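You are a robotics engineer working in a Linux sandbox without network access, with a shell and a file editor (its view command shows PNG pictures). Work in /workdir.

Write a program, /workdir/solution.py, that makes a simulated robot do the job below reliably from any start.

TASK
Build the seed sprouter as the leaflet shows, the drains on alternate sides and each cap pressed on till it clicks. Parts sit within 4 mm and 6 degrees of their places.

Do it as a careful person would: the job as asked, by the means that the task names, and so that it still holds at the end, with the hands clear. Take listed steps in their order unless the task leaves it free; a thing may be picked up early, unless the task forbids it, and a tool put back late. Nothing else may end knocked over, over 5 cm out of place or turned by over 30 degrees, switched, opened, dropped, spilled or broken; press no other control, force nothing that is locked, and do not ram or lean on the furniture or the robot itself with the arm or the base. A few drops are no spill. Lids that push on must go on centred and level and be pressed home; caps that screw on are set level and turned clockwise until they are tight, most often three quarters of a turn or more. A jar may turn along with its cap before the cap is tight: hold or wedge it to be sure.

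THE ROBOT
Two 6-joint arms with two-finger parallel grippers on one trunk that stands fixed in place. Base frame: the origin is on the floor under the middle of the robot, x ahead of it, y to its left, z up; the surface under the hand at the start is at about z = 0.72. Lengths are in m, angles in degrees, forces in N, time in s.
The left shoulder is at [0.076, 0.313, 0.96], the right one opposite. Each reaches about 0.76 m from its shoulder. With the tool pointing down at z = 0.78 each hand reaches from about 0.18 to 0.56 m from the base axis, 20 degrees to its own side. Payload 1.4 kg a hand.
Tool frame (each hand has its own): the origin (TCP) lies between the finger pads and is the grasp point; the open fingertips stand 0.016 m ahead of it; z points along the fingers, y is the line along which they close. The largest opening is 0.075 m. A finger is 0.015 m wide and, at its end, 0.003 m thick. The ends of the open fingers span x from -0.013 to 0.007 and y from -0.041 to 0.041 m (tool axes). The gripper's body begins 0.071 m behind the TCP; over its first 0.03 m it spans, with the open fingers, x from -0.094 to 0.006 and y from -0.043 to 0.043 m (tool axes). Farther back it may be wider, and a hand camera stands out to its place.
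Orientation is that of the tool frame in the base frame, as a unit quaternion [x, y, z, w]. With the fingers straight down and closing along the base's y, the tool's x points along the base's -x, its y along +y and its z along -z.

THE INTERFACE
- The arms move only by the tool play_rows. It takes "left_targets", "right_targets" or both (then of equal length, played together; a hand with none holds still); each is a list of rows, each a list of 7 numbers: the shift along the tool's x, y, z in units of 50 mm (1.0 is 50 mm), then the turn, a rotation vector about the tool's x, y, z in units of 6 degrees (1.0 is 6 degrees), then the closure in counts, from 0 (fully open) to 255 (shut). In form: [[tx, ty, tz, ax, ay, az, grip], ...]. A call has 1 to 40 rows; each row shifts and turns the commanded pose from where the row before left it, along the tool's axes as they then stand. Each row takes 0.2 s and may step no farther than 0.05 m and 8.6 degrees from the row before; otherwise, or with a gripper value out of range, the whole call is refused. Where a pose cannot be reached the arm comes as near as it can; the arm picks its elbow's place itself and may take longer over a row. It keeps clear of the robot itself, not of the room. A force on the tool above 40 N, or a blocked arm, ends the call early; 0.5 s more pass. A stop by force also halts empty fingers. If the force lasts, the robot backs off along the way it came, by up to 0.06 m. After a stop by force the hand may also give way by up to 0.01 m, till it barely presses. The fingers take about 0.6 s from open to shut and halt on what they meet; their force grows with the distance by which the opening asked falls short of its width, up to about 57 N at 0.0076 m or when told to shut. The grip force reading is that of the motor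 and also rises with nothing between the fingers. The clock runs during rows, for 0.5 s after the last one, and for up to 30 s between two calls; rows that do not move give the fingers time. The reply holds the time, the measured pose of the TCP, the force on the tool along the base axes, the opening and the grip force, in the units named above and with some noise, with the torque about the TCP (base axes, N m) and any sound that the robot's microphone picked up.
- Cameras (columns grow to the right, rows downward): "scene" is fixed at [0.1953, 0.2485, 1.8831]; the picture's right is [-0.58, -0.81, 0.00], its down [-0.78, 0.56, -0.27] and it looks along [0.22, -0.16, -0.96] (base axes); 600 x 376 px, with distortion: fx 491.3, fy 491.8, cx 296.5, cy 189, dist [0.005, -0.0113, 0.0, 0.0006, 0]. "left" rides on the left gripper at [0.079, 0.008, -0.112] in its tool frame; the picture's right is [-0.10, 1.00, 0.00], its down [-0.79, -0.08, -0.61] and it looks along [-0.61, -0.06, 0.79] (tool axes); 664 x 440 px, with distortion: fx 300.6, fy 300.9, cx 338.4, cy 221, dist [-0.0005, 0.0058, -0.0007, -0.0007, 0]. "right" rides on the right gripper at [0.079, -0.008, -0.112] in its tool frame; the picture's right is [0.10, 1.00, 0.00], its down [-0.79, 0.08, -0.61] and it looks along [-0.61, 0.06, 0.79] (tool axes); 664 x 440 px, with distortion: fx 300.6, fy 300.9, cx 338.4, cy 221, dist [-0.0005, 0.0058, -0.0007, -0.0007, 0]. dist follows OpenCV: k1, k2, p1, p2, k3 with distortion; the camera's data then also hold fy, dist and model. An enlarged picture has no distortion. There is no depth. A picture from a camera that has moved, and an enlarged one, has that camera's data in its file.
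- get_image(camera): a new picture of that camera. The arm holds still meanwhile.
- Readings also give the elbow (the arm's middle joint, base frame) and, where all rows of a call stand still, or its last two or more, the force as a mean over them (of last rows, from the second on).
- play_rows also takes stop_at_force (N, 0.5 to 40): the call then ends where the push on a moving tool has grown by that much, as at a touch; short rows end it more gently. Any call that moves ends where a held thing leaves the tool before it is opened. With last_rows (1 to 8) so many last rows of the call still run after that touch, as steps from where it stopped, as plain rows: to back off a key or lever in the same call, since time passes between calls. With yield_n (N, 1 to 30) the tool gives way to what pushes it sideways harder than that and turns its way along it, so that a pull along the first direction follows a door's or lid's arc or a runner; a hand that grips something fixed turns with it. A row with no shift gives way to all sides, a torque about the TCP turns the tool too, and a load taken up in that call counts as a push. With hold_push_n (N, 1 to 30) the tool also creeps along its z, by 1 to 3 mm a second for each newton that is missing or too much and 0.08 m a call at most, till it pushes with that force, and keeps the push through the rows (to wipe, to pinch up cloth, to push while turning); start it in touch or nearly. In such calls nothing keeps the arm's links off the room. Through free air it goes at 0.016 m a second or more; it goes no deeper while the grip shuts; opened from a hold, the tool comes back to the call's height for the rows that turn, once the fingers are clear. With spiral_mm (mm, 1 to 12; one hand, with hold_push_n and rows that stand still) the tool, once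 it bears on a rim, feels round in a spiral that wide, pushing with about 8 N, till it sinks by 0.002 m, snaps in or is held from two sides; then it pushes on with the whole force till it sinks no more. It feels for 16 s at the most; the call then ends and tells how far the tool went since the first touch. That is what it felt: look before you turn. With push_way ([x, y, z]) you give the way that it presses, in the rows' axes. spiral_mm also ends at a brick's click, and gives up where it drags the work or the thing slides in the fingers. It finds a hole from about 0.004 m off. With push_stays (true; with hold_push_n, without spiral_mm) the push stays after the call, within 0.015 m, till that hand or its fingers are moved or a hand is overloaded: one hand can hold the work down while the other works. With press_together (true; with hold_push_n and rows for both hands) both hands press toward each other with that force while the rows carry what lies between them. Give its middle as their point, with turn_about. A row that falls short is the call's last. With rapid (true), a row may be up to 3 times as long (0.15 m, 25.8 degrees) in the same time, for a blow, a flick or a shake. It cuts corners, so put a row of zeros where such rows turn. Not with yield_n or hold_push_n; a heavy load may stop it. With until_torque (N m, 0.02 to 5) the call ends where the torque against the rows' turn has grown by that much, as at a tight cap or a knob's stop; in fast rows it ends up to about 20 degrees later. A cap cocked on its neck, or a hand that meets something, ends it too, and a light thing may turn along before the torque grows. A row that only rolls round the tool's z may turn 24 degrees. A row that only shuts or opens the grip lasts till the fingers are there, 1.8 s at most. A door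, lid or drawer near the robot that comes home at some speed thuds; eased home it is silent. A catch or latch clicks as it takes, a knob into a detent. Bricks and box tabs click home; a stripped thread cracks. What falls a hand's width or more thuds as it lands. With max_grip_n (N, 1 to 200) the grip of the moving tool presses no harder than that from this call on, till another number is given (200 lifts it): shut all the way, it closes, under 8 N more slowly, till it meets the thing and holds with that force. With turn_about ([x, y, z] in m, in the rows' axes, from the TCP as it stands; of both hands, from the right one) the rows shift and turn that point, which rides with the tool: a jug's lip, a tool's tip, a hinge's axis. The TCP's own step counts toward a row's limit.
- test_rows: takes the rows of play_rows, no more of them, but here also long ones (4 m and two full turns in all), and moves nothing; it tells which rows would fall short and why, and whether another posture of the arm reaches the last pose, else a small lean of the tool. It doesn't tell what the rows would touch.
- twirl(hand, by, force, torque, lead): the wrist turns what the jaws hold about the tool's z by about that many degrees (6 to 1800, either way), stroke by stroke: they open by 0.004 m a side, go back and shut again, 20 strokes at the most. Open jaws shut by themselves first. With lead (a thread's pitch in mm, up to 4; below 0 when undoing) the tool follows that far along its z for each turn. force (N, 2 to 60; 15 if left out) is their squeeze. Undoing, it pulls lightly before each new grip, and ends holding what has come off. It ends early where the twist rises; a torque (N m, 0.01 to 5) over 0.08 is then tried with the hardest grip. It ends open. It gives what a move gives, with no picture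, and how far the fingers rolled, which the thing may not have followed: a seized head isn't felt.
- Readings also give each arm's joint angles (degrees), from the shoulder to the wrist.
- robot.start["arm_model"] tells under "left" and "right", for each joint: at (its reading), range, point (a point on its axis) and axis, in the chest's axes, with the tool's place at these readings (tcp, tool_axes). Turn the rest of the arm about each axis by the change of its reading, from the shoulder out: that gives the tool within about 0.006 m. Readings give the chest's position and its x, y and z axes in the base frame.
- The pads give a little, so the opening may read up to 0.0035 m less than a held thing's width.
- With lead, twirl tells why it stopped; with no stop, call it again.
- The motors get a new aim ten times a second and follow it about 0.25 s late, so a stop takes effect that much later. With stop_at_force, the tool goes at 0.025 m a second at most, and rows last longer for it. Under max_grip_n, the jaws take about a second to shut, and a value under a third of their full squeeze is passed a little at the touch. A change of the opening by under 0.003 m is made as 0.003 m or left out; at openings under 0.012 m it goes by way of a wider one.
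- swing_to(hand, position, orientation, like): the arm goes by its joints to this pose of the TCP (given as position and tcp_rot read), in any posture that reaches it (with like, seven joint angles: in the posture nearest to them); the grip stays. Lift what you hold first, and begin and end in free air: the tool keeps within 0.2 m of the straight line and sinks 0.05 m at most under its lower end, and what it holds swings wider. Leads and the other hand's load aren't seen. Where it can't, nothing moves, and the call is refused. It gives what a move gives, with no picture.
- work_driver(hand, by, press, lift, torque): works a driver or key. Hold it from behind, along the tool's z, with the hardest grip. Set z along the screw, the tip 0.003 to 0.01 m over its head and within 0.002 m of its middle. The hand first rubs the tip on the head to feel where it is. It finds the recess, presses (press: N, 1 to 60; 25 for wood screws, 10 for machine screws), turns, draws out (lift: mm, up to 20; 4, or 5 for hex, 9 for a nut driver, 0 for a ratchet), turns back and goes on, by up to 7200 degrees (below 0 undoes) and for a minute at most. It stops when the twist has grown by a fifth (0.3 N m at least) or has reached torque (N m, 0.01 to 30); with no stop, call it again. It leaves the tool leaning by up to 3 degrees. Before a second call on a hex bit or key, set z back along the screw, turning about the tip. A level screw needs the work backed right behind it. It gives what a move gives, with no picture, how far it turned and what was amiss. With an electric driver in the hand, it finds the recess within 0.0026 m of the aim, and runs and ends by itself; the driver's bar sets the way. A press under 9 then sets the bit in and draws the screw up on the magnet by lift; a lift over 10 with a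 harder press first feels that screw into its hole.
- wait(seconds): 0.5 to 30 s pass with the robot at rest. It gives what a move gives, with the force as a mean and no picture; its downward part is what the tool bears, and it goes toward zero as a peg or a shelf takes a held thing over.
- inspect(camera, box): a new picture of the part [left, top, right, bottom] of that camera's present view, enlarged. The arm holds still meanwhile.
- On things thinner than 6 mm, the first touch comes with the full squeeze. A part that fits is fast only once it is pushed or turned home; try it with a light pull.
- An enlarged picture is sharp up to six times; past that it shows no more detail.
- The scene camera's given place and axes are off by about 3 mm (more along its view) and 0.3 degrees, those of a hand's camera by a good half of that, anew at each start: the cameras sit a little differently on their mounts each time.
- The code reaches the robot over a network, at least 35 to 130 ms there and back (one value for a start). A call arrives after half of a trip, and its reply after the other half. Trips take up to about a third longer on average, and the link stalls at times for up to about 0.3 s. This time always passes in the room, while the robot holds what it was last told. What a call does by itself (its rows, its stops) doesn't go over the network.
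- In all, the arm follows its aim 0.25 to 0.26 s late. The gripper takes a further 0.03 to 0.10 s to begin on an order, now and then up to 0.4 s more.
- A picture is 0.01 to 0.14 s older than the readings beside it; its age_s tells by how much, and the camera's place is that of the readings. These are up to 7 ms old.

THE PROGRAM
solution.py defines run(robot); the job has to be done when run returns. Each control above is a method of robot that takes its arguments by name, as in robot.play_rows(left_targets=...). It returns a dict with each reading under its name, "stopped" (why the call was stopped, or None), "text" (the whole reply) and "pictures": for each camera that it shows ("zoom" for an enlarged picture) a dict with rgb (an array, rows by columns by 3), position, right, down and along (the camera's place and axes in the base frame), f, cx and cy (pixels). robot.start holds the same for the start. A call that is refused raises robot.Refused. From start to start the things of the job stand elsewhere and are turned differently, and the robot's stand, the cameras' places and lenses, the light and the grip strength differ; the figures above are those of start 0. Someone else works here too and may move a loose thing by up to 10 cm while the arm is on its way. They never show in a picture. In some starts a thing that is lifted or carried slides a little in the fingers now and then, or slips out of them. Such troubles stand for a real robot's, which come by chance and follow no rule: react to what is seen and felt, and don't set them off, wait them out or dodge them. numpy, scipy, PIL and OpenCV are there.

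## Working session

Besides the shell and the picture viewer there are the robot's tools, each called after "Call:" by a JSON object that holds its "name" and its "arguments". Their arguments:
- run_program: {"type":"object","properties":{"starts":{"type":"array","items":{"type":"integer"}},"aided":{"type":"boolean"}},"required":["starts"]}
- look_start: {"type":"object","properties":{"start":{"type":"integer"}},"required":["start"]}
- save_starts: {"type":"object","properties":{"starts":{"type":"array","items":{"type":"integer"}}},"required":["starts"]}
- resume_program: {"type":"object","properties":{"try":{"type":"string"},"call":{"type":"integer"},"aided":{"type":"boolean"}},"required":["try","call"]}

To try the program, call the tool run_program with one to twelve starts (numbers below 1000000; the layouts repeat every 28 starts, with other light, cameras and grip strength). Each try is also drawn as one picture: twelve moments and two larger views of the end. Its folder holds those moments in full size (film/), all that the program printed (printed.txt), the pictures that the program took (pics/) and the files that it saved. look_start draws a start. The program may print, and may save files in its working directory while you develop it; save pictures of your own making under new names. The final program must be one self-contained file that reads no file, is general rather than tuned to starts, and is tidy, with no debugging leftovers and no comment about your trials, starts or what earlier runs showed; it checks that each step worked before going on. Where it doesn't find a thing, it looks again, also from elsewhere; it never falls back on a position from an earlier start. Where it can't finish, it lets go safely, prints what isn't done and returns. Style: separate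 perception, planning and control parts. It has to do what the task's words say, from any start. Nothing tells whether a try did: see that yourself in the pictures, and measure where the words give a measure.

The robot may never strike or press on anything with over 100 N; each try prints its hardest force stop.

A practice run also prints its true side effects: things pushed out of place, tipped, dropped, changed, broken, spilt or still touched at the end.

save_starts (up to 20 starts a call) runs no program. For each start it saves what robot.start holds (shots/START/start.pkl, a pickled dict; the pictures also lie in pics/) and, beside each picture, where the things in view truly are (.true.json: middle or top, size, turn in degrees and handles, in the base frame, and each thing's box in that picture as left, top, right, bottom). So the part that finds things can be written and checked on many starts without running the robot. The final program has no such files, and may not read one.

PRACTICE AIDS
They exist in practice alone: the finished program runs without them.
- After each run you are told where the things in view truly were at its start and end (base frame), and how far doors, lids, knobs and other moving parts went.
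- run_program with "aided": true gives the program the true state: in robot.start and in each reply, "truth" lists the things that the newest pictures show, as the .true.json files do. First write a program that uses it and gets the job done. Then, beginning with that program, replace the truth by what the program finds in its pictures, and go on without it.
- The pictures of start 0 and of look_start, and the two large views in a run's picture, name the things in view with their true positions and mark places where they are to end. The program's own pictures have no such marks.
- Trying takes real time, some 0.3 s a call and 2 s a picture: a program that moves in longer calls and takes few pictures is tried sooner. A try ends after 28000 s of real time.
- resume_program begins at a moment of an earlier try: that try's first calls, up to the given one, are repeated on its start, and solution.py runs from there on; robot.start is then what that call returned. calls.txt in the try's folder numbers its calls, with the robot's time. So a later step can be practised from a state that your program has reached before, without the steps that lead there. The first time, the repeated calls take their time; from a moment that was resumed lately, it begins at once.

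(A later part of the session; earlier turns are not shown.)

```bash
cd /workdir && cat dev/p4_world.py
```

```text
class Part:
    """One part. Its frame is in the base frame, or in the tool frame while a hand holds it."""

    def __init__(self, shape, frame, states):
        self.shape, self.frame, self.states = shape, frame, states
        self.hand = None
        self.built = False


def arm_doubt():
    """The covariance of an arm's joint offsets and of its base's step.

    The wrist's offsets are the large ones. Each comes with a step of the base that makes up for
    it at the fingertips, as long as these point down.
    """
    ways = np.diag(np.r_[np.array([0.3, 0.5, 0.6, 4.0, 1.8, 2.6]) * DEG, np.array([3, 2.5, 3]) * MM, np.array([0.3, 0.5, 0.15]) * DEG])
    ways[6:9, 3:6] = np.array([[15.8, 0, 0], [0, 2.3, -1.5], [-2.6, 0, 0]]) * MM
    ways[0, 4] = 0.5 * DEG
    return ways @ ways.T


class World:
    """A Kalman filter over the parts' poses and over how far the hands and cameras are from their readings.

    An arm's error is made of offsets of its joints, a step of its base, and a sway of the tool that
    fades and is drawn anew as the arm moves. Each camera sits a little off its given mount.
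    """

    SAG = np.r_[0, 0.8 * DEG, np.zeros(6), -2 * MM, 0, -0.8 * DEG, 0]
    SWAY = spread(1.3 * MM, 0.35 * DEG)
    SWAY_FADES = 45 * DEG
    PINCHED = spread((MM, 0.3 * MM, MM), (0.5 * DEG, DEG, 0.5 * DEG))
    FIT_FLAW = spread(0.25 * MM, 0.15 * DEG)
    FIT_TRUST = 0.3

    def __init__(self, start):
        self.doubt = np.zeros((0, 0))
        self.arm_states = {hand: self._grow(block_diag(arm_doubt(), self.SWAY)) for hand in HANDS}
        self.mount_states = {hand: self._grow(spread(1.5 * MM, 0.2 * DEG)) for hand in HANDS}
        self.mount_states["scene"] = self._grow(spread(4 * MM, 0.3 * DEG))
        self.error = np.zeros(len(self.doubt))
        for hand in HANDS:
            self.error[self.arm_states[hand][:12]] = self.SAG
        self.parts, self.read, self.opening, self.force = [], {}, {}, {}
        self.note(start)
        self.lens = {camera: Picture(data, camera) for camera, data in start["pictures"].items()}
        self.given_mount = {camera: inverse(self.read.get(camera, pose())) @ lens.read_pose for camera, lens in self.lens.items()}

    def _grow(self, doubt):
        self.doubt = block_diag(self.doubt, doubt) if len(self.doubt) else doubt
        return np.arange(len(self.doubt) - len(doubt), len(self.doubt))

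    def _remap(self, states, rows, noise):
        """Replaces these states by linear combinations of all states, plus noise."""
        change = np.eye(len(self.doubt))
        change[states] = rows
        self.doubt = change @ self.doubt @ change.T
        self.doubt[np.ix_(states, states)] += noise

    def _rows(self, states, block):
        rows = np.zeros((6, len(self.doubt)))
        rows[:, states] = block
        return rows

    def note(self, reply):
        """Takes in the readings of a reply."""
        for hand in HANDS:
            read = pose(Rotation.from_quat(reply[hand + "_tcp_rot"]).as_matrix(), reply[hand + "_position"])
            moved = length(self.joints(hand) - ARMS[hand].solve(read)) if hand in self.read else 0.0
            if moved > 0.3 * DEG:
                kept, sway = math.exp(-moved / self.SWAY_FADES), self.arm_states[hand][12:]
                self.error[sway] *= kept
                self._remap(sway, self._rows(sway, kept * np.eye(6)), (1 - kept ** 2) * self.SWAY)
            self.read[hand], self.opening[hand] = read, reply[hand + "_opening"]
            self.force[hand] = np.array(reply[hand + "_force"])

    def joints(self, hand):
        return ARMS[hand].solve(self.read[hand])

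    def _arm_error(self, hand):
        """The joints' offsets, and the frames that act before and after the arm's model."""
        offsets, footing, sway = self.error[self.arm_states[hand]].reshape(3, 6)
        base = pose(None, ARMS[hand].base)
        return offsets, nudged(base, footing) @ inverse(base), nudged(pose(), sway)

    def tools_at(self, hand, joints):
        """Where the tool truly is at these readings of the joints."""
        offsets, before, after = self._arm_error(hand)
        return before @ ARMS[hand].chain(joints + offsets)[0] @ after

    def links_at(self, hand, joints):
        """Where the balls that cover the links truly are at these readings of the joints."""
        offsets, before, _ = self._arm_error(hand)
        return apply(before, ARMS[hand].balls(joints + offsets))

    def joints_for(self, hand, tools):
        """The readings of the joints at which the tool is truly at these poses."""
        offsets, before, after = self._arm_error(hand)
        return ARMS[hand].solve(inverse(before) @ tools @ inverse(after)) - offsets

    def reading_for(self, hand, tool):
        """The reading of the tool's pose at which it is truly at this one."""
        return ARMS[hand].chain(self.joints_for(hand, tool))[0]

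    def tool(self, hand):
        return self.tools_at(hand, self.joints(hand))

    def mount(self, camera):
        return nudged(self.given_mount[camera], self.error[self.mount_states[camera]])

    def _carrier(self, camera):
        return self.tool(camera) if camera in HANDS else pose()

    def camera_pose(self, camera):
        return self._carrier(camera) @ self.mount(camera)

    def frame(self, part):
        return self.tool(part.hand) @ part.frame if part.hand else part.frame

    def bodies(self, without=()):
        return [(part.shape, self.frame(part)) for part in self.parts if part not in without]

    def loose(self, shape=None):
        return [part for part in self.parts if not part.built and not part.hand and shape in (None, part.shape)]

    def held(self, hand):
        return next((part for part in self.parts if part.hand == hand), None)

    def summit(self):
        """The stack's top layer, or None before it is begun."""
        layers = [part for part in self.parts if part.built and part.shape in (DISH, LID, *TRAYS)]
        return max(layers, key=lambda part: part.frame[2, 3], default=None)

    def levels(self):
        """The heights at which a fallen part may rest: the table, and the floors and rims of loose parts and of the stack."""
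        feet = [TABLE] + [part.frame[2, 3] for part in [self.summit()] if part]
        return [TABLE] + [foot + height * MM for foot in feet for height in (FLOOR, RIM)]

    def slots(self):
        """The frames at which a divider may stand: in the holder's empty slots, and in the top seed tray."""
        frames = [part.frame @ upright(slot * MM, 0, 8 * MM) for part in self.loose() if part.shape in HOLDERS
                  for slot in HOLDER_SLOTS if slot not in part.shape.slots]
        return frames + [part.frame @ upright(0, 0, FLOOR * MM) for part in [self.summit()] if part and part.shape is SEED_TRAY]

    def mask(self, picture, tools=None):
        """Marks what the arms hide in the picture, where they are or with their tools at the given poses."""
        for hand in HANDS:
            tool = (tools or {}).get(hand, self.tool(hand))
            picture.hide([apply(tool, hull) for hull in gripper_hulls(self.opening[hand])],
                         (1.5 if hand == picture.camera else 2) * MM)
            if hand != picture.camera:
                picture.hide(link_hulls(self.links_at(hand, self.joints_for(hand, tool))), 10 * MM)
        return picture

    def view(self, camera):
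        """What the camera should show now."""
        return self.mask(self.lens[camera].moved(self.camera_pose(camera)))

    def adopt(self, camera, data):
        """Makes a picture of a camera's reply."""
        picture = Picture(data, camera)
        if camera in HANDS:
            self.read[camera] = picture.read_pose @ inverse(self.given_mount[camera])
        picture.pose = self.camera_pose(camera)
        return self.mask(picture)

    def _tool_rows(self, hand, point):
        """How the states move a point that rides on a hand."""
        arm, tool = ARMS[hand], self.tool(hand)
        by_joints = arm.jacobian(self.joints(hand) + self._arm_error(hand)[0])
        at_tool = np.hstack([by_joints, lever(arm.base, tool[:3, 3]), axes_of(tool)])
        return self._rows(self.arm_states[hand], lever(tool[:3, 3], point) @ at_tool)

    def _camera_rows(self, camera, point):
        """How the states move a point that rides on a camera."""
        rows = self._rows(self.mount_states[camera], lever(self.camera_pose(camera)[:3, 3], point) @ axes_of(self._carrier(camera)))
        return rows + self._tool_rows(camera, point) if camera in HANDS else rows

    def _part_rows(self, part):
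        if not part.hand:
            return self._rows(part.states, np.eye(6))
        return self._rows(part.states, axes_of(self.tool(part.hand))) + self._tool_rows(part.hand, self.frame(part)[:3, 3])

    def _seen_rows(self, camera, part):
        return self._part_rows(part) - self._camera_rows(camera, self.frame(part)[:3, 3])

    def camera_doubt(self, camera, point):
        rows = self._camera_rows(camera, point)
        return rows @ self.doubt @ rows.T

    def seen_doubt(self, camera, part, slack=None):
        """The covariance of the part's pose as this camera sees it, were it loosened by the slack."""
        rows = self._seen_rows(camera, part)
        doubt = rows @ self.doubt @ rows.T + self.FIT_FLAW
        return doubt if slack is None else doubt + rows[:, part.states] @ slack @ rows[:, part.states].T

    def absorb(self, picture, part, fit):
        """Corrects all states by a fit of this part in this picture, in two rounds since the first step may be long."""
        total = np.zeros(len(self.doubt))
        for _ in range(2):
            moved = self.camera_pose(picture.camera) @ inverse(picture.pose)
            rows, turn = self._seen_rows(picture.camera, part), axes_of(moved)
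            information = self.FIT_TRUST * turn @ fit.information @ turn.T
            pull = self.FIT_TRUST * turn @ fit.pull + information @ (step_between(self.frame(part), moved @ fit.guess) + rows @ total)
            gain = self.doubt @ rows.T @ np.linalg.inv(np.eye(6) + information @ self.seen_doubt(picture.camera, part))
            change, total = gain @ pull - total, gain @ pull
            self.error += change[:len(self.error)]
            for other in self.parts:
                other.frame = nudged(other.frame, change[other.states])
        self.doubt -= gain @ information @ rows @ self.doubt
        self.doubt = (self.doubt + self.doubt.T) / 2
        picture.pose = self.camera_pose(picture.camera)

    def add(self, shape, frame, doubt):
        self.parts.append(Part(shape, frame, self._grow(doubt)))
        return self.parts[-1]

    def loosen(self, part, doubt):
        """The part may have moved by this much."""
        self.doubt[np.ix_(part.states, part.states)] += doubt

    def reset(self, part, frame, doubt):
        """Forgets what was known of the part's pose."""
        part.frame = frame
        self._remap(part.states, 0.0, doubt)

    def hand_over(self, part, hand):
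        """From now on the part rides on this hand, or with None stands in the room, where it is now."""
        frame, rows = self.frame(part), self._part_rows(part)
        if hand:
            rows = axes_of(self.tool(hand)).T @ (rows - self._tool_rows(hand, frame[:3, 3]))
            frame = inverse(self.tool(hand)) @ frame
        part.hand, part.frame = hand, frame
        self._remap(part.states, rows, 0.0)

    def pinch(self, part, hand, grasp):
        """The hand has shut on the part near this grasp, and so has centred it and laid it flat to the pads."""
        self.hand_over(part, hand)
        ideal = inverse(grasp)
        spin = np.outer(ideal[:3, 2], ideal[:3, 2]) * (part.shape is LID)
        to_part = lever(PADS, ideal[:3, 3])
        kept = to_part @ block_diag(np.diag([1.0, 0.0, 1.0]), np.diag([0.0, 1.0, 0.0]) + spin) @ np.linalg.inv(to_part)
        part.frame = nudged(ideal, kept @ step_between(ideal, part.frame))
        noise = self.PINCHED + block_diag(np.zeros((3, 3)), spin * (2 * DEG) ** 2)
        self._remap(part.states, self._rows(part.states, kept), to_part @ noise @ to_part.T)


def slide(part, scale=1.0):
    """How far a held part may have slid between the pads."""
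    to_part = lever(PADS, part.frame[:3, 3])
    return to_part @ spread((3 * MM, 0.3 * MM, 3 * MM), (0.4 * DEG, 5 * DEG, 0.4 * DEG)) @ to_part.T * scale ** 2


def on_table(shape, shift, turn):
    """The doubt about a part that stands level, if it may be shifted and turned by this much."""
    return spread((shift, shift, 0.15 * MM), (0.1 * DEG, 0.1 * DEG, turn if shape.period else 0.1 * DEG))


def nudge(part):
    """How far a standing part may have been pushed."""
    return on_table(part.shape, 3 * MM, 2 * DEG)


def shown_share(picture, shape, frame, others=()):
    """The share of the part's main edges, of those facing the camera, that the picture should show."""
    eye = apply(inverse(frame), picture.eye)
    points, _, kinds = shape.edges(eye)
    facing = (kinds[~shape.hides(points, eye)] == MAIN).sum()
    return (visible_edges(picture, shape, frame, others)[2] == MAIN).sum() / max(facing, 1)


class Eyes:
    """Takes pictures, finds parts in them and keeps the world up to date."""

    FEWEST, FEWEST_TO_MOVE = 16, 36
    SURE = 0.62

    def __init__(self, robot, world):
        self.robot, self.world = robot, world

    def picture(self, camera):
        return self.world.adopt(camera, self.robot.get_image(camera=camera)["pictures"][camera])

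    def close_up(self, camera, points, margin):
        """An enlarged picture round these points, as far as they are in view."""
        view = self.world.view(camera)
        size = np.array([view.width, view.height], float)
        pixels = view.project(points)
        pad = margin * view.focal[0] / length(points.mean(0) - view.eye)
        low, high = np.clip(pixels.min(0) - pad, 0, size), np.clip(pixels.max(0) + pad, 0, size)
        half = size / 2 * np.clip(((high - low) / size).max(), 1 / 6, 1)
        if half[0] > 0.45 * size[0]:
            return self.picture(camera)
        middle = np.clip((low + high) / 2, half, size - half)
        box = [int(round(value)) for value in np.r_[middle - half, middle + half]]
        return self.world.adopt(camera, self.robot.inspect(camera=camera, box=box)["pictures"]["zoom"])

    def fit(self, picture, part, slack=None, least=0.5):
        """Fits a known part. Tells whether it was there, or None if the picture leaves that open.

        Slack is how far the part may have been displaced; it counts only if the picture speaks for it.
        With less than the least share of its main edges found, the part is not there.
        """
        world = self.world
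        frame, others = world.frame(part), world.bodies(without=[part])
        fit = fit_widely(picture, part.shape, frame, 2 * world.seen_doubt(picture.camera, part), others)
        fewest = self.FEWEST if part.shape in CAPS else self.FEWEST_TO_MOVE
        if slack is not None and fit.seen >= fewest and fit.score < 0.9:
            wider = fit_edges(picture, part.shape, frame, 2 * world.seen_doubt(picture.camera, part, slack), others)
            if wider.seen >= fewest and wider.main >= self.SURE and wider.score > fit.score + 0.08:
                world.loosen(part, slack)
                fit = wider
        if fit.seen >= self.FEWEST and fit.main >= self.SURE:
            world.absorb(picture, part, fit)
            return True
        barred = part.shape in CAPS and not part.hand and shown_share(picture, part.shape, frame, others) < 0.6
        return None if fit.seen < fewest or fit.main >= least or barred else False

    def look(self, camera, part, slack=None, least=0.5):
        """Measures the part in an enlarged picture. Tells what fit tells."""
        world = self.world
        points, _, kinds = visible_edges(world.view(camera), part.shape, world.frame(part), world.bodies(without=[part]))
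        if (kinds == MAIN).sum() < self.FEWEST:
            return None
        sway = np.sqrt(np.diag(world.seen_doubt(camera, part, slack))[:3]).max()
        return self.fit(self.close_up(camera, points, 5 * MM + 2.5 * sway), part, slack, least)

    def compare(self, camera, part, base):
        """Measures a held part and the base under it in one picture, the better shown first. Tells what fit tells of each."""
        world, slacks = self.world, {part: slide(part), base: nudge(base)}
        picture = self.close_up(camera, np.vstack([apply(world.frame(each), each.shape.corners) for each in slacks]), 8 * MM)
        order = sorted(slacks, key=lambda each: -shown_share(picture, each.shape, world.frame(each), world.bodies(without=[each])))
        found = {each: self.fit(picture, each, slacks[each]) for each in order}
        return found[part], found[base]

    def follow(self, camera, top):
        """Seeks the stack's top part round its last place, and moves all built parts with it. Tells whether it was found."""
        world, picture = self.world, self.picture(camera)
        stack = [part for part in world.parts if part.built or part is top]
        height = FLOOR * MM if top.shape is LID else top.shape.size[2]
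        for _, frame in TopView(picture, top.frame[2, 3] + height).rectangles(64 * MM, 64 * MM, 8):
            turn = wrap(yaw_of(frame) - yaw_of(top.frame), 90 * DEG)
            guess = upright(*frame[:2, 3], top.frame[2, 3], yaw_of(top.frame) + turn)
            fit = fit_edges(picture, top.shape, guess, spread(5 * MM, (DEG, DEG, 3 * DEG)), world.bodies(without=stack))
            if length((guess - top.frame)[:3, 3]) < 0.14 and fit.seen >= 60 and fit.main > 0.75 and fit.minor > 0.45:
                change = levelled(fit.frame, 0.0) @ inverse(levelled(top.frame, 0.0))
                for part in stack:
                    part.frame = change @ part.frame
                    world.loosen(part, nudge(part))
                return True
        return False

    def in_view(self, camera, part):
        """Whether the camera should see enough of a standing part to tell if it is there."""
        return self._well_shown(self.world.view(camera), part.shape, part.frame, [part], 0.4)

    def scan(self, camera, wanted, fallen=False):
        """Looks over all that the camera shows for the wanted shapes. Adds the parts that it finds, and gives their shapes.

        Known parts come first, since they tell where the camera truly is. Fallen parts may lie any
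        way round, and on other parts.
        """
        world, view, found = self.world, self.world.view(camera), []
        known = [part for part in world.parts if part.shape not in CAPS and self._well_shown(view, part.shape, world.frame(part), [part])]
        for part in sorted(known, key=lambda part: length(world.frame(part)[:3, 3] - view.eye))[:2]:
            self.look(camera, part)
        picture, levels = self.picture(camera), world.levels() if fallen else [TABLE]
        masks, shapes = colour_masks(picture), {FLAT_DIVIDER if shape is DIVIDER else shape for shape in wanted}
        sightings = [Sighting(DIVIDER, picture.project(slot[:3, 3]), slot[2, 3], 0.0, yaw_of(slot)) for slot in world.slots()]
        for sighting in sightings + rectangle_sightings(picture, masks, shapes, levels) + cap_sightings(picture, masks, shapes, levels):
            shape = DIVIDER if sighting.shape is FLAT_DIVIDER else sighting.shape
            if found.count(shape) < wanted.count(shape) and self._confirm(picture, sighting, fallen):
                found.append(shape)
        return found

    def _well_shown(self, picture, shape, frame, without=(), share=0.62):
        way = frame[:3, 3] - picture.eye
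        return -way[2] > 0.42 * length(way) and shown_share(picture, shape, frame, self.world.bodies(without)) > share

    def _confirm(self, picture, sighting, fallen):
        """Checks a sighting, first in its own picture and then in an enlarged one, and adds the part."""
        world, shape, others = self.world, sighting.shape, self.world.bodies()
        picture.pose = world.camera_pose(picture.camera)
        guess = sighting.frame(picture)
        unsure = world.camera_doubt(picture.camera, guess[:3, 3])
        askew = fallen and shape not in CAPS
        if not self._possible(shape, guess, math.sqrt(unsure[0, 0] + unsure[1, 1]), 14 * MM * askew) \
                or not self._well_shown(picture, shape, guess):
            return False
        ray = (guess[:3, 3] - picture.eye) / (guess[:3, 3] - picture.eye)[2]
        doubt = 2 * block_diag(np.outer(ray, ray) * (unsure[2, 2] + fallen * (2 * MM + 5 * MM * askew) ** 2), unsure[3:5, 3:5], 0.0)
        doubt += spread((4 * MM, 4 * MM, 0.5 * MM), (0.2 * DEG + 5 * DEG * askew, 0.2 * DEG + 5 * DEG * askew, 3 * DEG))
        if shape not in CAPS:
            rough = (fit_askew if askew else fit_edges)(picture, shape, guess, doubt, others)
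            if rough.main < 0.45 + 0.2 * askew or not self._possible(shape, rough.frame, 0.0, 5 * MM):
                return False
            guess, doubt = rough.frame, np.linalg.inv(0.03 * rough.information + np.linalg.inv(doubt))
        close = self.close_up(picture.camera, apply(guess, shape.corners), 10 * MM)
        fit = (fit_posture if fallen and shape in CAPS else fit_edges)(close, shape, guess, doubt, others)
        if shape in TRAYS:
            fit = fit_drain(close, shape, fit.frame, others)
        if not fit or fit.seen < 30 or fit.main < 0.66 + 0.08 * fallen or shape not in CAPS and fit.minor < 0.45 \
                or not self._possible(shape, fit.frame, 0.0, 2 * MM):
            return False
        if fallen and (abs(fit.frame[2, 3] - TABLE) > 4 * MM or tilt_of(fit.frame) > 3 * DEG):
            part = world.add(shape, fit.frame, spread((60 * MM, 60 * MM, 5 * MM), (4 * DEG, 4 * DEG, 20 * DEG)))
        else:
            part = world.add(shape, levelled(fit.frame, TABLE), on_table(shape, 60 * MM, 20 * DEG))
        world.absorb(close, part, fit)
        return True

    def _possible(self, shape, frame, doubt, leeway):
        """Whether a part could rest there, give or take the leeway: it neither floats nor lies in another one."""
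        middle, bodies = apply(frame, shape.middle), self.world.bodies()
        for other, other_frame in bodies:
            apart = apply(other_frame, other.middle) - middle
            alike = other is shape or min(other.size[:2].min(), shape.size[:2].min()) > 100 * MM
            if alike and abs(apart[2]) < 0.3 * (shape.size[2] + other.size[2]) \
                    and length(apart[:2]) < 0.3 * (shape.size[0] + other.size[0]) + (2 * doubt if other is shape else 0):
                return False
        gap = gaps(apply(frame, shape.points), bodies).min() - shape.points[:, 2].min()
        return -9 * MM - leeway < gap < 4 * MM + leeway
```

```bash
cd /workdir && cat dev/p5_plan.py
```

```text
# ======================================================================================
# Planning
# ======================================================================================

PICK_HEIGHTS = np.array([0, 30, 70]) * MM
DEAREST = 14.0
# Leans and rolls at which the rubber of the fingertips, and not their hard shell, bears on a level face.
DRAG_STANCES = {shape: [(lean, roll) for lean in leans for roll in (-110, -90, 90, 110)]
                for shape, leans in ((LID, (30, 38, 45, 52)), (SIPHON_CAP, (54, 58)), (VENT_CAP, (54, 58)))}
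# Grasps that cost this much hold by the very tips, and serve only to bring a part nearer.
FRAIL = 5.0


def raised(frame, heights):
    """The frame, or array of frames, at each of these heights over its place."""
    return np.stack([shifted(frame, height * UP) for height in heights])


def pads_at(point, heading, lean):
    """The tool pose that has the middle of the pads at this point (mm and degrees)."""
    return tool_pose(np.array(point) * MM, heading * DEG, lean * DEG) @ pose(None, -PADS)


def tips_at(point, heading, lean, roll):
    """The tool pose that has the lowest place of the shut fingertips at this point (lean and roll in degrees)."""
    tool = tool_pose(point, heading, lean * DEG) @ pose(rot_z(roll * DEG))
    heights = FINGERTIPS @ tool[2, :3]
    return tool @ pose(None, -FINGERTIPS[heights < heights.min() + 1.5 * MM].mean(0))


class Grasps:
    """The ways to hold a shape. Tools holds poses in the part's frame, by grasp and by turn of symmetry."""

    def __init__(self, shape, width, ways):
        self.width = width * MM
        self.approach, self.release = self.width + 15 * MM, max(self.width + 8 * MM, 14 * MM)
        self.turns = np.array([pose(rot_z(turn)) for turn in np.arange(0, 359 * DEG, shape.period or 15 * DEG)])
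        self.tools = self.turns[None] @ np.array([tool for tool, _ in ways])[:, None]
        self.costs = np.array([cost for _, cost in ways])


@functools.lru_cache(maxsize=None)
def grasps_of(shape):
    leans = (0, 10, 20, 30, 38, 45, 49, 52, 55)
    if shape in TRAYS:
        stances = ((0, 30), (10, 30), (20, 30), (30, 30), (36, 31), (40, 33), (43, 35), (47, 35))
        return Grasps(shape, 3, [(pose(rot_z(side * DEG)) @ pads_at((offset, 63.5, height), heading, lean),
                                  (lean / 40) ** 2 + (offset / 45) ** 2)
                                 for side in (0, 90, 180, 270) for heading in (0, 180)
                                 for offset in (-45, -38, -22, 0, 22, 38, 45) for lean, height in stances])
    if shape is DIVIDER:
        return Grasps(shape, 3, [(pads_at((0, offset, 17), 90, lean), (lean / 35) ** 2 + (offset / 25) ** 2)
                                 for offset in (-22, -11, 0, 11, 22) for lean in leans])
    if shape is LID:
        return Grasps(shape, 32, [(pads_at((0, 0, 24.5), heading, lean), (lean / 45) ** 2)
                                  for heading in range(0, 90, 10) for lean in leans + (58,)])
    height = 15 if shape is SIPHON_CAP else 13
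    ways = [(pads_at((0, 0, height), 0, lean), (lean / 30) ** 2) for lean in leans]
    ways += [(pads_at((-short, 0, height + 1), 0, lean), FRAIL + short / 3) for short in (2.5, 5) for lean in (53, 55, 56.5)]
    return Grasps(shape, shape.size[0] / MM, ways)


class Seat:
    """Where a part is to go: a pose on a base part, or on the table when there is no base.

    Gates are the heights over the seat just before the part meets an edge that it has to pass, from
    the top down. At the entry's height it is free.
    """

    def __init__(self, base, offset, gates, entry):
        self.base, self.offset, self.gates, self.entry = base, offset, gates, entry
        self.heights = np.array([0.0, gates[-1], entry, max(entry, 45 * MM)])

    @property
    def frame(self):
        return self.base.frame @ self.offset if self.base else self.offset

    def turned(self, turn):
        return Seat(self.base, self.offset @ turn, self.gates, self.entry)


def table_seat(frame):
    return Seat(None, frame, [6 * MM], PICK_HEIGHTS[-1])


def seat_on(base, shape, side):
    """The seat of a shape on this base. For a tray, side is the bearing of its drain in degrees."""
    if shape is DIVIDER:
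        return Seat(base, upright(0, 0, FLOOR * MM), [35 * MM, 25.5 * MM], 60 * MM)
    if shape is SIPHON_CAP:
        return Seat(base, upright(DRAIN * MM, 0, FLOOR * MM), [16 * MM], 55 * MM)
    if shape is VENT_CAP:
        return Seat(base, upright(0, 0, 30 * MM), [13.5 * MM], 38 * MM)
    turn = 0 if side is None else 90 * round(wrap(side * DEG - yaw_of(base.frame)) / (90 * DEG))
    return Seat(base, upright(0, 0, base.shape.size[2] - FOOT * MM, turn * DEG), [11 * MM], 35 * MM)


class Source:
    """Where a part can be had: a loose part itself, or a divider in a slot of the holder, which then stays behind."""

    def __init__(self, part, slot=None):
        self.part, self.shape, self.offset, self.rest = part, part.shape, pose(), None
        if slot is not None:
            self.shape, self.offset = DIVIDER, upright(slot * MM, 0, 8 * MM)
            self.rest = holder_shape(tuple(other for other in part.shape.slots if other != slot))

    @property
    def frame(self):
        return self.part.frame @ self.offset


class Carry:
    """One hand takes a part with a grasp (the tool in the part's frame) and brings it to a seat."""

    def __init__(self, cost, hand, grasp, seat):
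        self.cost, self.hand, self.grasp, self.seat = cost, hand, grasp, seat


class Planner:
    """Chooses grasps, lookouts and routes. It keeps the arms over the ground that the parts stood on."""

    def __init__(self, world):
        self.world = world
        self.ground = np.array([(x, y) for x in (-0.2, 0.3) for y in (-0.45, 0.45)])
        self.fence = None
        self.reconsider(0)

    def reconsider(self, setbacks):
        """After setbacks, postures get extra costs at random, so that other ones are tried."""
        self.setbacks, self.whim = setbacks, np.random.default_rng(setbacks).normal(0, 2, 6)

    def mark_ground(self):
        """Adds the parts' present places to the ground that is known to be free of tall things."""
        self.ground = np.vstack([self.ground] + [apply(part.frame, part.shape.corners)[:, :2] for part in self.world.loose()])
        self.fence = ConvexHull(self.ground).equations

    def overhang(self, points):
        """How far beyond the known ground the points are."""
        if self.fence is None:
            return np.zeros(points.shape[:-1])
        return (points[..., :2] @ self.fence[:, :2].T + self.fence[:, 2]).max(-1)

    def cloud(self, hand, joints, opening, load=None, stride=1):
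        """For each posture the points that cover arm, gripper and load, and the room each needs."""
        points, room = (values[::stride] for values in gripper_cloud(round(opening, 3)))
        if load:
            outline = apply(load.frame, load.shape.points[load.shape.kinds != RING][::3])
            points, room = np.vstack([points, outline]), np.r_[room, np.zeros(len(outline))]
        balls, points = self.world.links_at(hand, joints), apply(self.world.tools_at(hand, joints), points)
        return np.concatenate([points, balls], 1), np.r_[room, np.full(balls.shape[1], LINK_RADIUS)]

    def arm_gaps(self, hand, joints):
        """A function that gives the distance of points from this arm in any of these postures."""
        points, room = self.cloud(hand, joints, self.world.opening[hand], self.world.held(hand), stride=3)
        trees = [(cKDTree(points[:, chosen].reshape(-1, 3)), radius)
                 for chosen, radius in ((room < LINK_RADIUS, 8 * MM), (room >= LINK_RADIUS, 1.4 * LINK_RADIUS))]
        return lambda places: np.min([tree.query(places, distance_upper_bound=0.22)[0] - radius for tree, radius in trees], 0)

    def clearance(self, hand):
        """How far the arm and its load are from the table and the parts."""
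        world, load = self.world, self.world.held(hand)
        points, room = self.cloud(hand, world.joints(hand)[None], world.opening[hand], load, stride=3)
        return (gaps(points, world.bodies(without=[load])) - room).min()

    def strain(self, hand, tools, heights=(0.0,)):
        """The cost of the postures for each tool pose raised by these heights; infinite out of reach."""
        joints = self.world.joints_for(hand, raised(tools, heights))
        slack = ARMS[hand].slack(joints).min(0) / DEG
        cost = 2 * np.maximum(1 - slack / 22, 0) ** 2 + (joints[0, ..., 5] / 2.2) ** 2 + (joints[0, ..., 4] / 1.2) ** 2
        cost += 0.4 * min(self.setbacks, 3) * (1 + np.sin(joints[0] @ self.whim))
        return np.where(slack > 2, cost, np.inf)

    def risk(self, hand, tool, heights, opening, bodies, least=-MM):
        """The cost of how near the hand comes to things on its way straight down to this pose."""
        points, room = self.cloud(hand, self.world.joints_for(hand, raised(tool, heights)), opening)
        gap = (gaps(points, bodies + [(STAND, pose())]) - room).min()
        beyond = max((self.overhang(points) + room).max() - 10 * MM, 0)
        return np.inf if gap < least or beyond > 70 * MM else 4 * math.exp(-gap / (3 * MM)) + (beyond / (30 * MM)) ** 2

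    def _safest(self, hand, tools, strains, heights, opening, bodies, bound):
        """Of these tool poses the one of least strain and risk, as cost and index."""
        best = (np.inf, None)
        for index in np.argsort(strains):
            if strains[index] >= min(bound, best[0]):
                break
            best = min(best, (strains[index] + self.risk(hand, tools[index], heights, opening, bodies), index), key=lambda pair: pair[0])
        return best

    def carry(self, shape, start, seat, bodies, bound=np.inf):
        """The best single carry from start to the seat, or None. Bodies are the other parts."""
        grasps, best = grasps_of(shape), None
        picks, places = start @ grasps.tools, seat.frame @ grasps.tools
        for hand in HANDS:
            taking, leaving = self.strain(hand, picks, PICK_HEIGHTS), self.strain(hand, places, seat.heights)
            least = np.where(bool(seat.base) & (grasps.costs >= FRAIL), np.inf, grasps.costs + taking.min(1) + leaving.min(1))
            for way in np.argsort(least):
                if least[way] >= bound:
                    break
                cost, pick = self._safest(hand, picks[way], taking[way], PICK_HEIGHTS, grasps.approach,
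                                          bodies + [(shape, start)], bound - least[way] + taking[way].min())
                if pick is None or cost == np.inf:
                    continue
                cost += grasps.costs[way]
                more, place = self._safest(hand, places[way], leaving[way], seat.heights, grasps.release,
                                           bodies + [(shape, seat.frame)], bound - cost)
                if cost + more < bound:
                    bound = cost + more
                    best = Carry(bound, hand, grasps.tools[way, pick], seat.turned(grasps.turns[place] @ grasps.turns[pick].T))
        return best

    def placing(self, part, seats):
        """Of these seats, turned in any way that suits the held part, the one that its hand reaches best; or None."""
        grasps, bodies = grasps_of(part.shape), self.world.bodies(without=[part])
        seats = [seat.turned(turn) for seat in seats for turn in grasps.turns]
        tools = [seat.frame @ inverse(part.frame) for seat in seats]
        strains = [self.strain(part.hand, tool, seat.heights) for seat, tool in zip(seats, tools)]
        best, bound = None, np.inf
        for index in np.argsort(strains):
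            if strains[index] >= bound:
                break
            cost = strains[index] + self.risk(part.hand, tools[index], seats[index].heights, grasps.release, bodies, -2 * MM)
            if cost < bound:
                best, bound = seats[index], cost
        return best

    def rests(self, shape, near, bodies):
        """Seats on free places of the table."""
        return [table_seat(upright(spot[0], spot[1], TABLE, yaw)) for spot in self.free_spots(shape, near, bodies)
                for yaw in np.arange(0, shape.period or DEG, 45 * DEG)]

    def free_spots(self, shape, near, bodies):
        """A few places on the table, well within reach, with room for the part whichever way it is turned."""
        grid = np.array([(x, y, TABLE + 15 * MM) for x in np.arange(0.28, 0.64, 0.02) for y in np.arange(-0.4, 0.56, 0.02)])
        radius = length(shape.size[:2]) / 2
        room = np.min([other.distance(apply(inverse(frame), grid)) - (45 * MM if other in (DISH, *CAPS) else 30 * MM)
                       for other, frame in bodies], 0)
        grid = grid[(room > radius - 15 * MM * (shape not in CAPS)) & (self.overhang(grid) < -radius)]
        reach = np.min([np.linalg.norm(grid[:, :2] - arm.base[:2], axis=1) for arm in ARMS.values()], 0)
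        spots = []
        for spot in grid[np.argsort(np.abs(reach - 0.38) + 0.2 * np.linalg.norm(grid - near, axis=1))]:
            if len(spots) < 4 and all(length(spot - other) > 0.09 for other in spots):
                spots.append(spot)
        return spots

    def relay(self, shape, start, seat, bodies, bound=np.inf):
        """The first carry of the best way that sets the part down on the table once, or None."""
        best, detour = None, 2.5
        for rest in self.rests(shape, start[:3, 3], bodies):
            second = self.carry(shape, rest.frame, seat, bodies, bound - detour)
            first = second and self.carry(shape, start, rest, bodies, bound - detour - second.cost)
            if first:
                first.cost = bound = first.cost + second.cost + detour
                best = first
        return best

    def sources(self, shape):
        """Where a part of this shape can be had. One that was left badly seated on the stack comes first."""
        found = [Source(part) for part in self.world.loose(shape)]
        if shape is DIVIDER and not found:
            found = [Source(part, slot) for part in self.world.loose() if part.shape.colour == "wood" for slot in part.shape.slots]
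        return [source for source in found if source.frame[2, 3] > TABLE + 25 * MM] or found

    def fetch(self, shape, seat):
        """The best source for the seat, and the carry that takes the part there or to a halfway rest; or twice None."""
        best, bound = (None, None), DEAREST
        for plan in (self.carry,) if shape is DIVIDER else (self.carry, self.relay):
            for source in self.sources(shape):
                bodies = self.world.bodies(without=[source.part]) + [(source.rest, source.part.frame)] * bool(source.rest)
                carry = plan(shape, source.frame, seat, bodies, bound)
                if carry:
                    best, bound = (source, carry), carry.cost
        return best

    def within_reach(self, shape, frame, bodies):
        """Whether a hand could take a part that stands there, among these bodies."""
        grasps = grasps_of(shape)
        picks = (frame @ grasps.tools[grasps.costs < FRAIL]).reshape(-1, 4, 4)
        bodies = bodies + [(shape, frame)]
        for hand in HANDS:
            strains = self.strain(hand, picks, PICK_HEIGHTS)
            if any(self.risk(hand, picks[index], PICK_HEIGHTS, grasps.approach, bodies) < 3
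                   for index in np.argsort(strains)[:np.isfinite(strains).sum()]):
                return True
        return False

    def rescue(self, part, later):
        """The best carry of the part to a place on the table where the later bodies won't bar it, or None."""
        bodies, best = self.world.bodies(without=[part]), None
        for rest in self.rests(part.shape, part.frame[:3, 3], bodies):
            if self.within_reach(part.shape, rest.frame, later):
                best = self.carry(part.shape, part.frame, rest, bodies, best.cost if best else DEAREST + FRAIL) or best
        return best

    def drag(self, part, later):
        """The best way to draw a lid or cap within reach by pressing on it with the fingertips, as a carry; or None."""
        bodies, best, bound = self.world.bodies(without=[part]), None, DEAREST
        outline = apply(part.frame, part.shape.points)
        for hand, aside, distance in itertools.product(HANDS, (0, -25, 25, -50, 50), (45 * MM, 70 * MM, 95 * MM)):
            bearing = math.atan2(*(part.frame[:3, 3] - ARMS[hand].base)[1::-1])
            way = -rot_z(bearing + aside * DEG)[:, 0]
            end = shifted(part.frame, distance * way)
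            room = gaps(outline + np.linspace(0.2, 1.1, 10)[:, None, None] * distance * way, bodies, table=False).min()
            spot = part.frame[:3, 3] + part.shape.size[2] * UP - 4 * MM * way
            if part.shape is LID:
                corners = apply(part.frame, [(x * 46 * MM, y * 46 * MM, FLOOR * MM) for x in (-1, 1) for y in (-1, 1)])
                spot = corners[np.argmax(corners @ way)]
            tools = np.array([tips_at(spot, bearing, lean, roll) for lean, roll in DRAG_STANCES[part.shape]])
            costs = self.strain(hand, tools, PICK_HEIGHTS) + [(lean / 40) ** 2 for lean, _ in DRAG_STANCES[part.shape]]
            costs += (aside / 40) ** 2 + distance / (50 * MM) + 4 * math.exp(-room / (10 * MM))
            if room > 4 * MM and costs.min() < bound and self.within_reach(part.shape, shifted(end, -10 * MM * way), later):
                for tool, cost in zip(tools[costs < bound], costs[costs < bound]):
                    cost += max(self.risk(hand, shifted(tool, share * distance * way), PICK_HEIGHTS, 0.0, bodies) for share in (0, 0.5, 1))
                    if cost < bound:
                        best, bound = Carry(cost, hand, inverse(part.frame) @ tool, table_seat(end)), cost
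        return best

    def lookout(self, hand, part, seat):
        """A pose from which this hand's camera watches the other hand bring the part to its seat, or None."""
        world, worker = self.world, part.hand
        frames = raised(seat.frame, seat.heights)
        tools = frames @ inverse(part.frame)
        apart = self.arm_gaps(worker, np.vstack([world.joints_for(worker, tools), world.joints(worker)]))
        target = frames[1, :3, 3] + part.shape.middle / 2
        bearing = math.atan2(*(target - ARMS[hand].base)[1::-1])
        along = (tools[1] @ world.mount(worker))[:3, 3] - target
        along = math.atan2(along[1], along[0])
        poses, costs = [], []
        for side, slope, distance, turn, above in itertools.product(range(-75, 76, 15), (32, 42, 52, 62), (0.23, 0.28, 0.33, 0.39),
                                                                    (-26, 0, 26), (10, 22)):
            heading = bearing + side * DEG
            tool = tool_pose(target, heading + turn * DEG, (52 - slope + above) * DEG)
            sight = rot_z(heading) @ rot_y(slope * DEG)[:, 0]
            poses.append(shifted(tool, -distance * sight - tool[:3, :3] @ world.mount(hand)[:3, 3]))
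            costs.append(8 * (distance - 0.23) + ((slope - 46) / 22) ** 2 + math.cos(heading - along) ** 2 * (part.shape not in TRAYS))
        poses = np.array(poses)
        costs = np.array(costs) + self.strain(hand, poses)
        bodies, best, bound = world.bodies(without=[part]), None, np.inf
        for index in np.argsort(costs):
            if costs[index] >= bound:
                break
            points, room = self.cloud(hand, world.joints_for(hand, poses[index][None]), 0.0, stride=4)
            between = (apart(points) - 1.4 * room).min()
            if between < 18 * MM or (self.overhang(points) + room).max() > 30 * MM \
                    or (gaps(points, bodies + [(STAND, pose())]) - room).min() < 35 * MM:
                continue
            view = world.mask(world.lens[hand].moved(poses[index] @ world.mount(hand)), {hand: poses[index], worker: tools[1]})
            cost = costs[index] + 4 * (1 - shown_share(view, part.shape, frames[1], bodies))
            cost += 3 * (1 - shown_share(view, seat.base.shape, seat.base.frame))
            cost += (3 + 3 * self.setbacks) * max(1 - between / (70 * MM), 0) ** 2
            if cost < bound and self.route(hand, poses[index]) is not None:
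                best, bound = poses[index], cost
        return best

    def route(self, hand, tool):
        """Readings that lead the tool, with what it holds, through free air to this pose; or None."""
        world, arm, other = self.world, ARMS[hand], other_hand(hand)
        load, start, goal = world.held(hand), world.joints(hand), world.joints_for(hand, tool)
        bodies = world.bodies(without=[load, world.held(other)]) + [(STAND, pose())]
        apart = self.arm_gaps(other, world.joints(other)[None])

        def leg(first, last):
            return np.linspace(first, last, 2 + int(np.abs(last - first).max() / (3 * DEG)))

        def measure(joints):
            points, room = self.cloud(hand, joints, world.opening[hand], load, stride=4)
            gap = np.minimum(gaps(points, bodies), apart(points) - 5 * MM) - room
            return gap.min(), (self.overhang(points) + room).max()

        def lack(first, last):
            gap, beyond = measure(leg(first, last))
            return max(least - gap, 0.3 * (beyond - most), 0.0)

        def detours(joints):
            vias = [joints] + [np.clip(joints + np.array([0, back, fold, -back - fold, 0, 0]) * DEG, arm.LOW + 3 * DEG, arm.HIGH - 3 * DEG)
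                               for back in (-7, -15, -26, -40, -58) for fold in (-15, 0, 15, 35)]
            return [(via, lack(joints, via)) for via in vias]

        if measure(goal[None])[0] < 0:
            return None
        ends = measure(np.stack([start, goal]))
        least, most = min(25 * MM, ends[0] - 2 * MM), max(ends[1], 0) + 12 * MM
        best, bound = None, 1.0 + (least - min(6 * MM, least)) / (5 * MM) * 3
        ways = [(length(a - start) + length(b - a) + length(goal - b) - length(goal - start), max(lack_a, lack_b), a, b)
                for (a, lack_a), (b, lack_b) in itertools.product(detours(start), detours(goal))] if lack(start, goal) else [(0, 0, start, goal)]
        bound += 2
        for extra, lacking, a, b in sorted(ways, key=lambda way: way[0] + 600 * way[1]):
            if extra + 600 * lacking >= bound:
                break
            cost = extra + 600 * max(lacking, lack(a, b))
            if cost < bound:
                best, bound = np.vstack([leg(start, a), leg(a, b), leg(b, goal)]), cost
        return None if best is None else arm.chain(best)[0]
```

```bash
cd /workdir && cat dev/p6_motion.py
```

```text
# ======================================================================================
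# Control
# ======================================================================================


class Mishap(Exception):
    """Something went wrong that another attempt may mend."""


def size_of(miss, radius=0.07):
    """How far a step moves a thing of this radius, with its height counting half."""
    return max(length(miss[:2]), abs(miss[2]) / 2, radius * length(miss[3:]))


class Motion:
    """Moves one arm at a time. In free air a hand is taken to be at its aim; in touch the aim is kept."""

    ROW_SHIFT, ROW_TURN, ROWS = 46 * MM, 8.2 * DEG, 40
    HOP = 8 * MM
    TOUCH = 5.5

    def __init__(self, robot, world, planner):
        self.robot, self.world, self.planner = robot, world, planner
        self.closure = {hand: 0 for hand in HANDS}
        self.aims = {}
        self.clicked = False

    def play(self, hand, steps):
        """Plays steps (shift and turn in the tool's axes), and listens."""
        rows = [[float(v) for v in np.r_[step[:3] / (50 * MM), step[3:] / (6 * DEG)]] + [self.closure[hand]] for step in steps]
        try:
            reply = self.robot.play_rows(**{hand + "_targets": rows})
        except self.robot.Refused as refusal:
            raise Mishap(f"a move of the {hand} arm was refused: {refusal}") from refusal
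        self.world.note(reply)
        heard = [line for line in reply["text"].splitlines() if line.startswith("heard")]
        self.clicked |= any(word in line for line in heard for word in ("snap", "click"))
        if reply["stopped"]:
            self.aims.pop(hand, None)
            raise Mishap(f"the {hand} arm was stopped: {reply['stopped']}")
        if "would meet the other arm" in reply["text"]:
            raise Mishap("the arms are in each other's way")

    def aim(self, hand):
        return self.aims.get(hand, self.world.read[hand])

    def lag(self, hand):
        """How far the tool stays over its aim, because something bears it."""
        return (self.world.read[hand] - self.aim(hand))[2, 3]

    def walk(self, hand, aims, in_touch=False):
        """Leads the aim through these poses, a row for each."""
        frames = [self.aim(hand)] + list(aims)
        steps = [step_between(pose(), inverse(a) @ b) for a, b in zip(frames, frames[1:])]
        self.aims.pop(hand, None)
        for first in range(0, len(steps), self.ROWS):
            self.play(hand, steps[first:first + self.ROWS])
        if in_touch:
            self.aims[hand] = frames[-1]

    def eased(self, frames, pace):
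        """Poses, one for a row, that pass along these frames, easing in and out."""
        steps = [step_between(a, b) for a, b in zip(frames, frames[1:])]
        effort = np.r_[0, np.cumsum([max(length(s[:3]) / self.ROW_SHIFT, length(s[3:]) / self.ROW_TURN, 1e-6) for s in steps])]
        shares = np.linspace(0, 1, 3 + int(1.5 * effort[-1] / pace))[1:]
        marks = np.interp(effort[-1] * (shares - np.sin(2 * math.pi * shares) / (4 * math.pi)), effort, np.arange(len(frames)))
        indices = np.minimum(marks.astype(int), len(steps) - 1)
        return [nudged(frames[index], (mark - index) * steps[index]) for index, mark in zip(indices, marks)]

    def settle(self, hand, tool, within, tries=2):
        """Brings the tool to this pose, always from above, so that the joints' friction acts the same way."""
        goal = self.world.reading_for(hand, tool)
        for _ in range(tries):
            read = self.world.read[hand]
            if size_of(step_between(read, goal)) < within:
                break
            over = shifted(goal, self.HOP * UP)
            pause = [over] if over[2, 3] > read[2, 3] else []
            self.walk(hand, self.eased([self.aim(hand), over], 0.35) + pause + self.eased([over, goal], 0.2))
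            if self.world.force[hand][2] > self.TOUCH and (self.world.read[hand] - goal)[2, 3] > 2 * MM:
                self.lift(hand, 2 * self.HOP)
                raise Mishap(f"the {hand} hand has met something on its way down")

    def lift(self, hand, height):
        read = self.world.read[hand]
        self.walk(hand, self.eased([self.aim(hand), read, shifted(read, height * UP)], 0.35))

    def inch(self, hand, shift):
        """Moves the aim by a small shift, in touch or nearly."""
        self.walk(hand, [shifted(self.aim(hand), share * shift) for share in (0.5, 1.0)], in_touch=True)

    def push(self, hand, readings, force):
        """Passes along these readings with a push straight down, by aiming each soft joint as far beyond as it gives."""
        aims = [ARMS[hand].straining(reading, -force * UP) for reading in readings]
        self.walk(hand, self.eased([self.aim(hand), *aims], 0.3), in_touch=True)

    def travel(self, hand, tool):
        """Brings the tool through free air to this pose."""
        if size_of(step_between(self.world.tool(hand), tool), 0.15) > 8 * MM:
            route = self.planner.route(hand, tool)
            if route is None:
                raise Mishap(f"no free way for the {hand} arm")
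            self.walk(hand, self.eased([self.aim(hand), *route], 1.0))

    def grip(self, hand, opening):
        closure = int(round(255 * (1 - opening / WIDEST)))
        if closure != self.closure[hand]:
            self.closure[hand] = closure
            self.play(hand, np.zeros((2, 6)))
```

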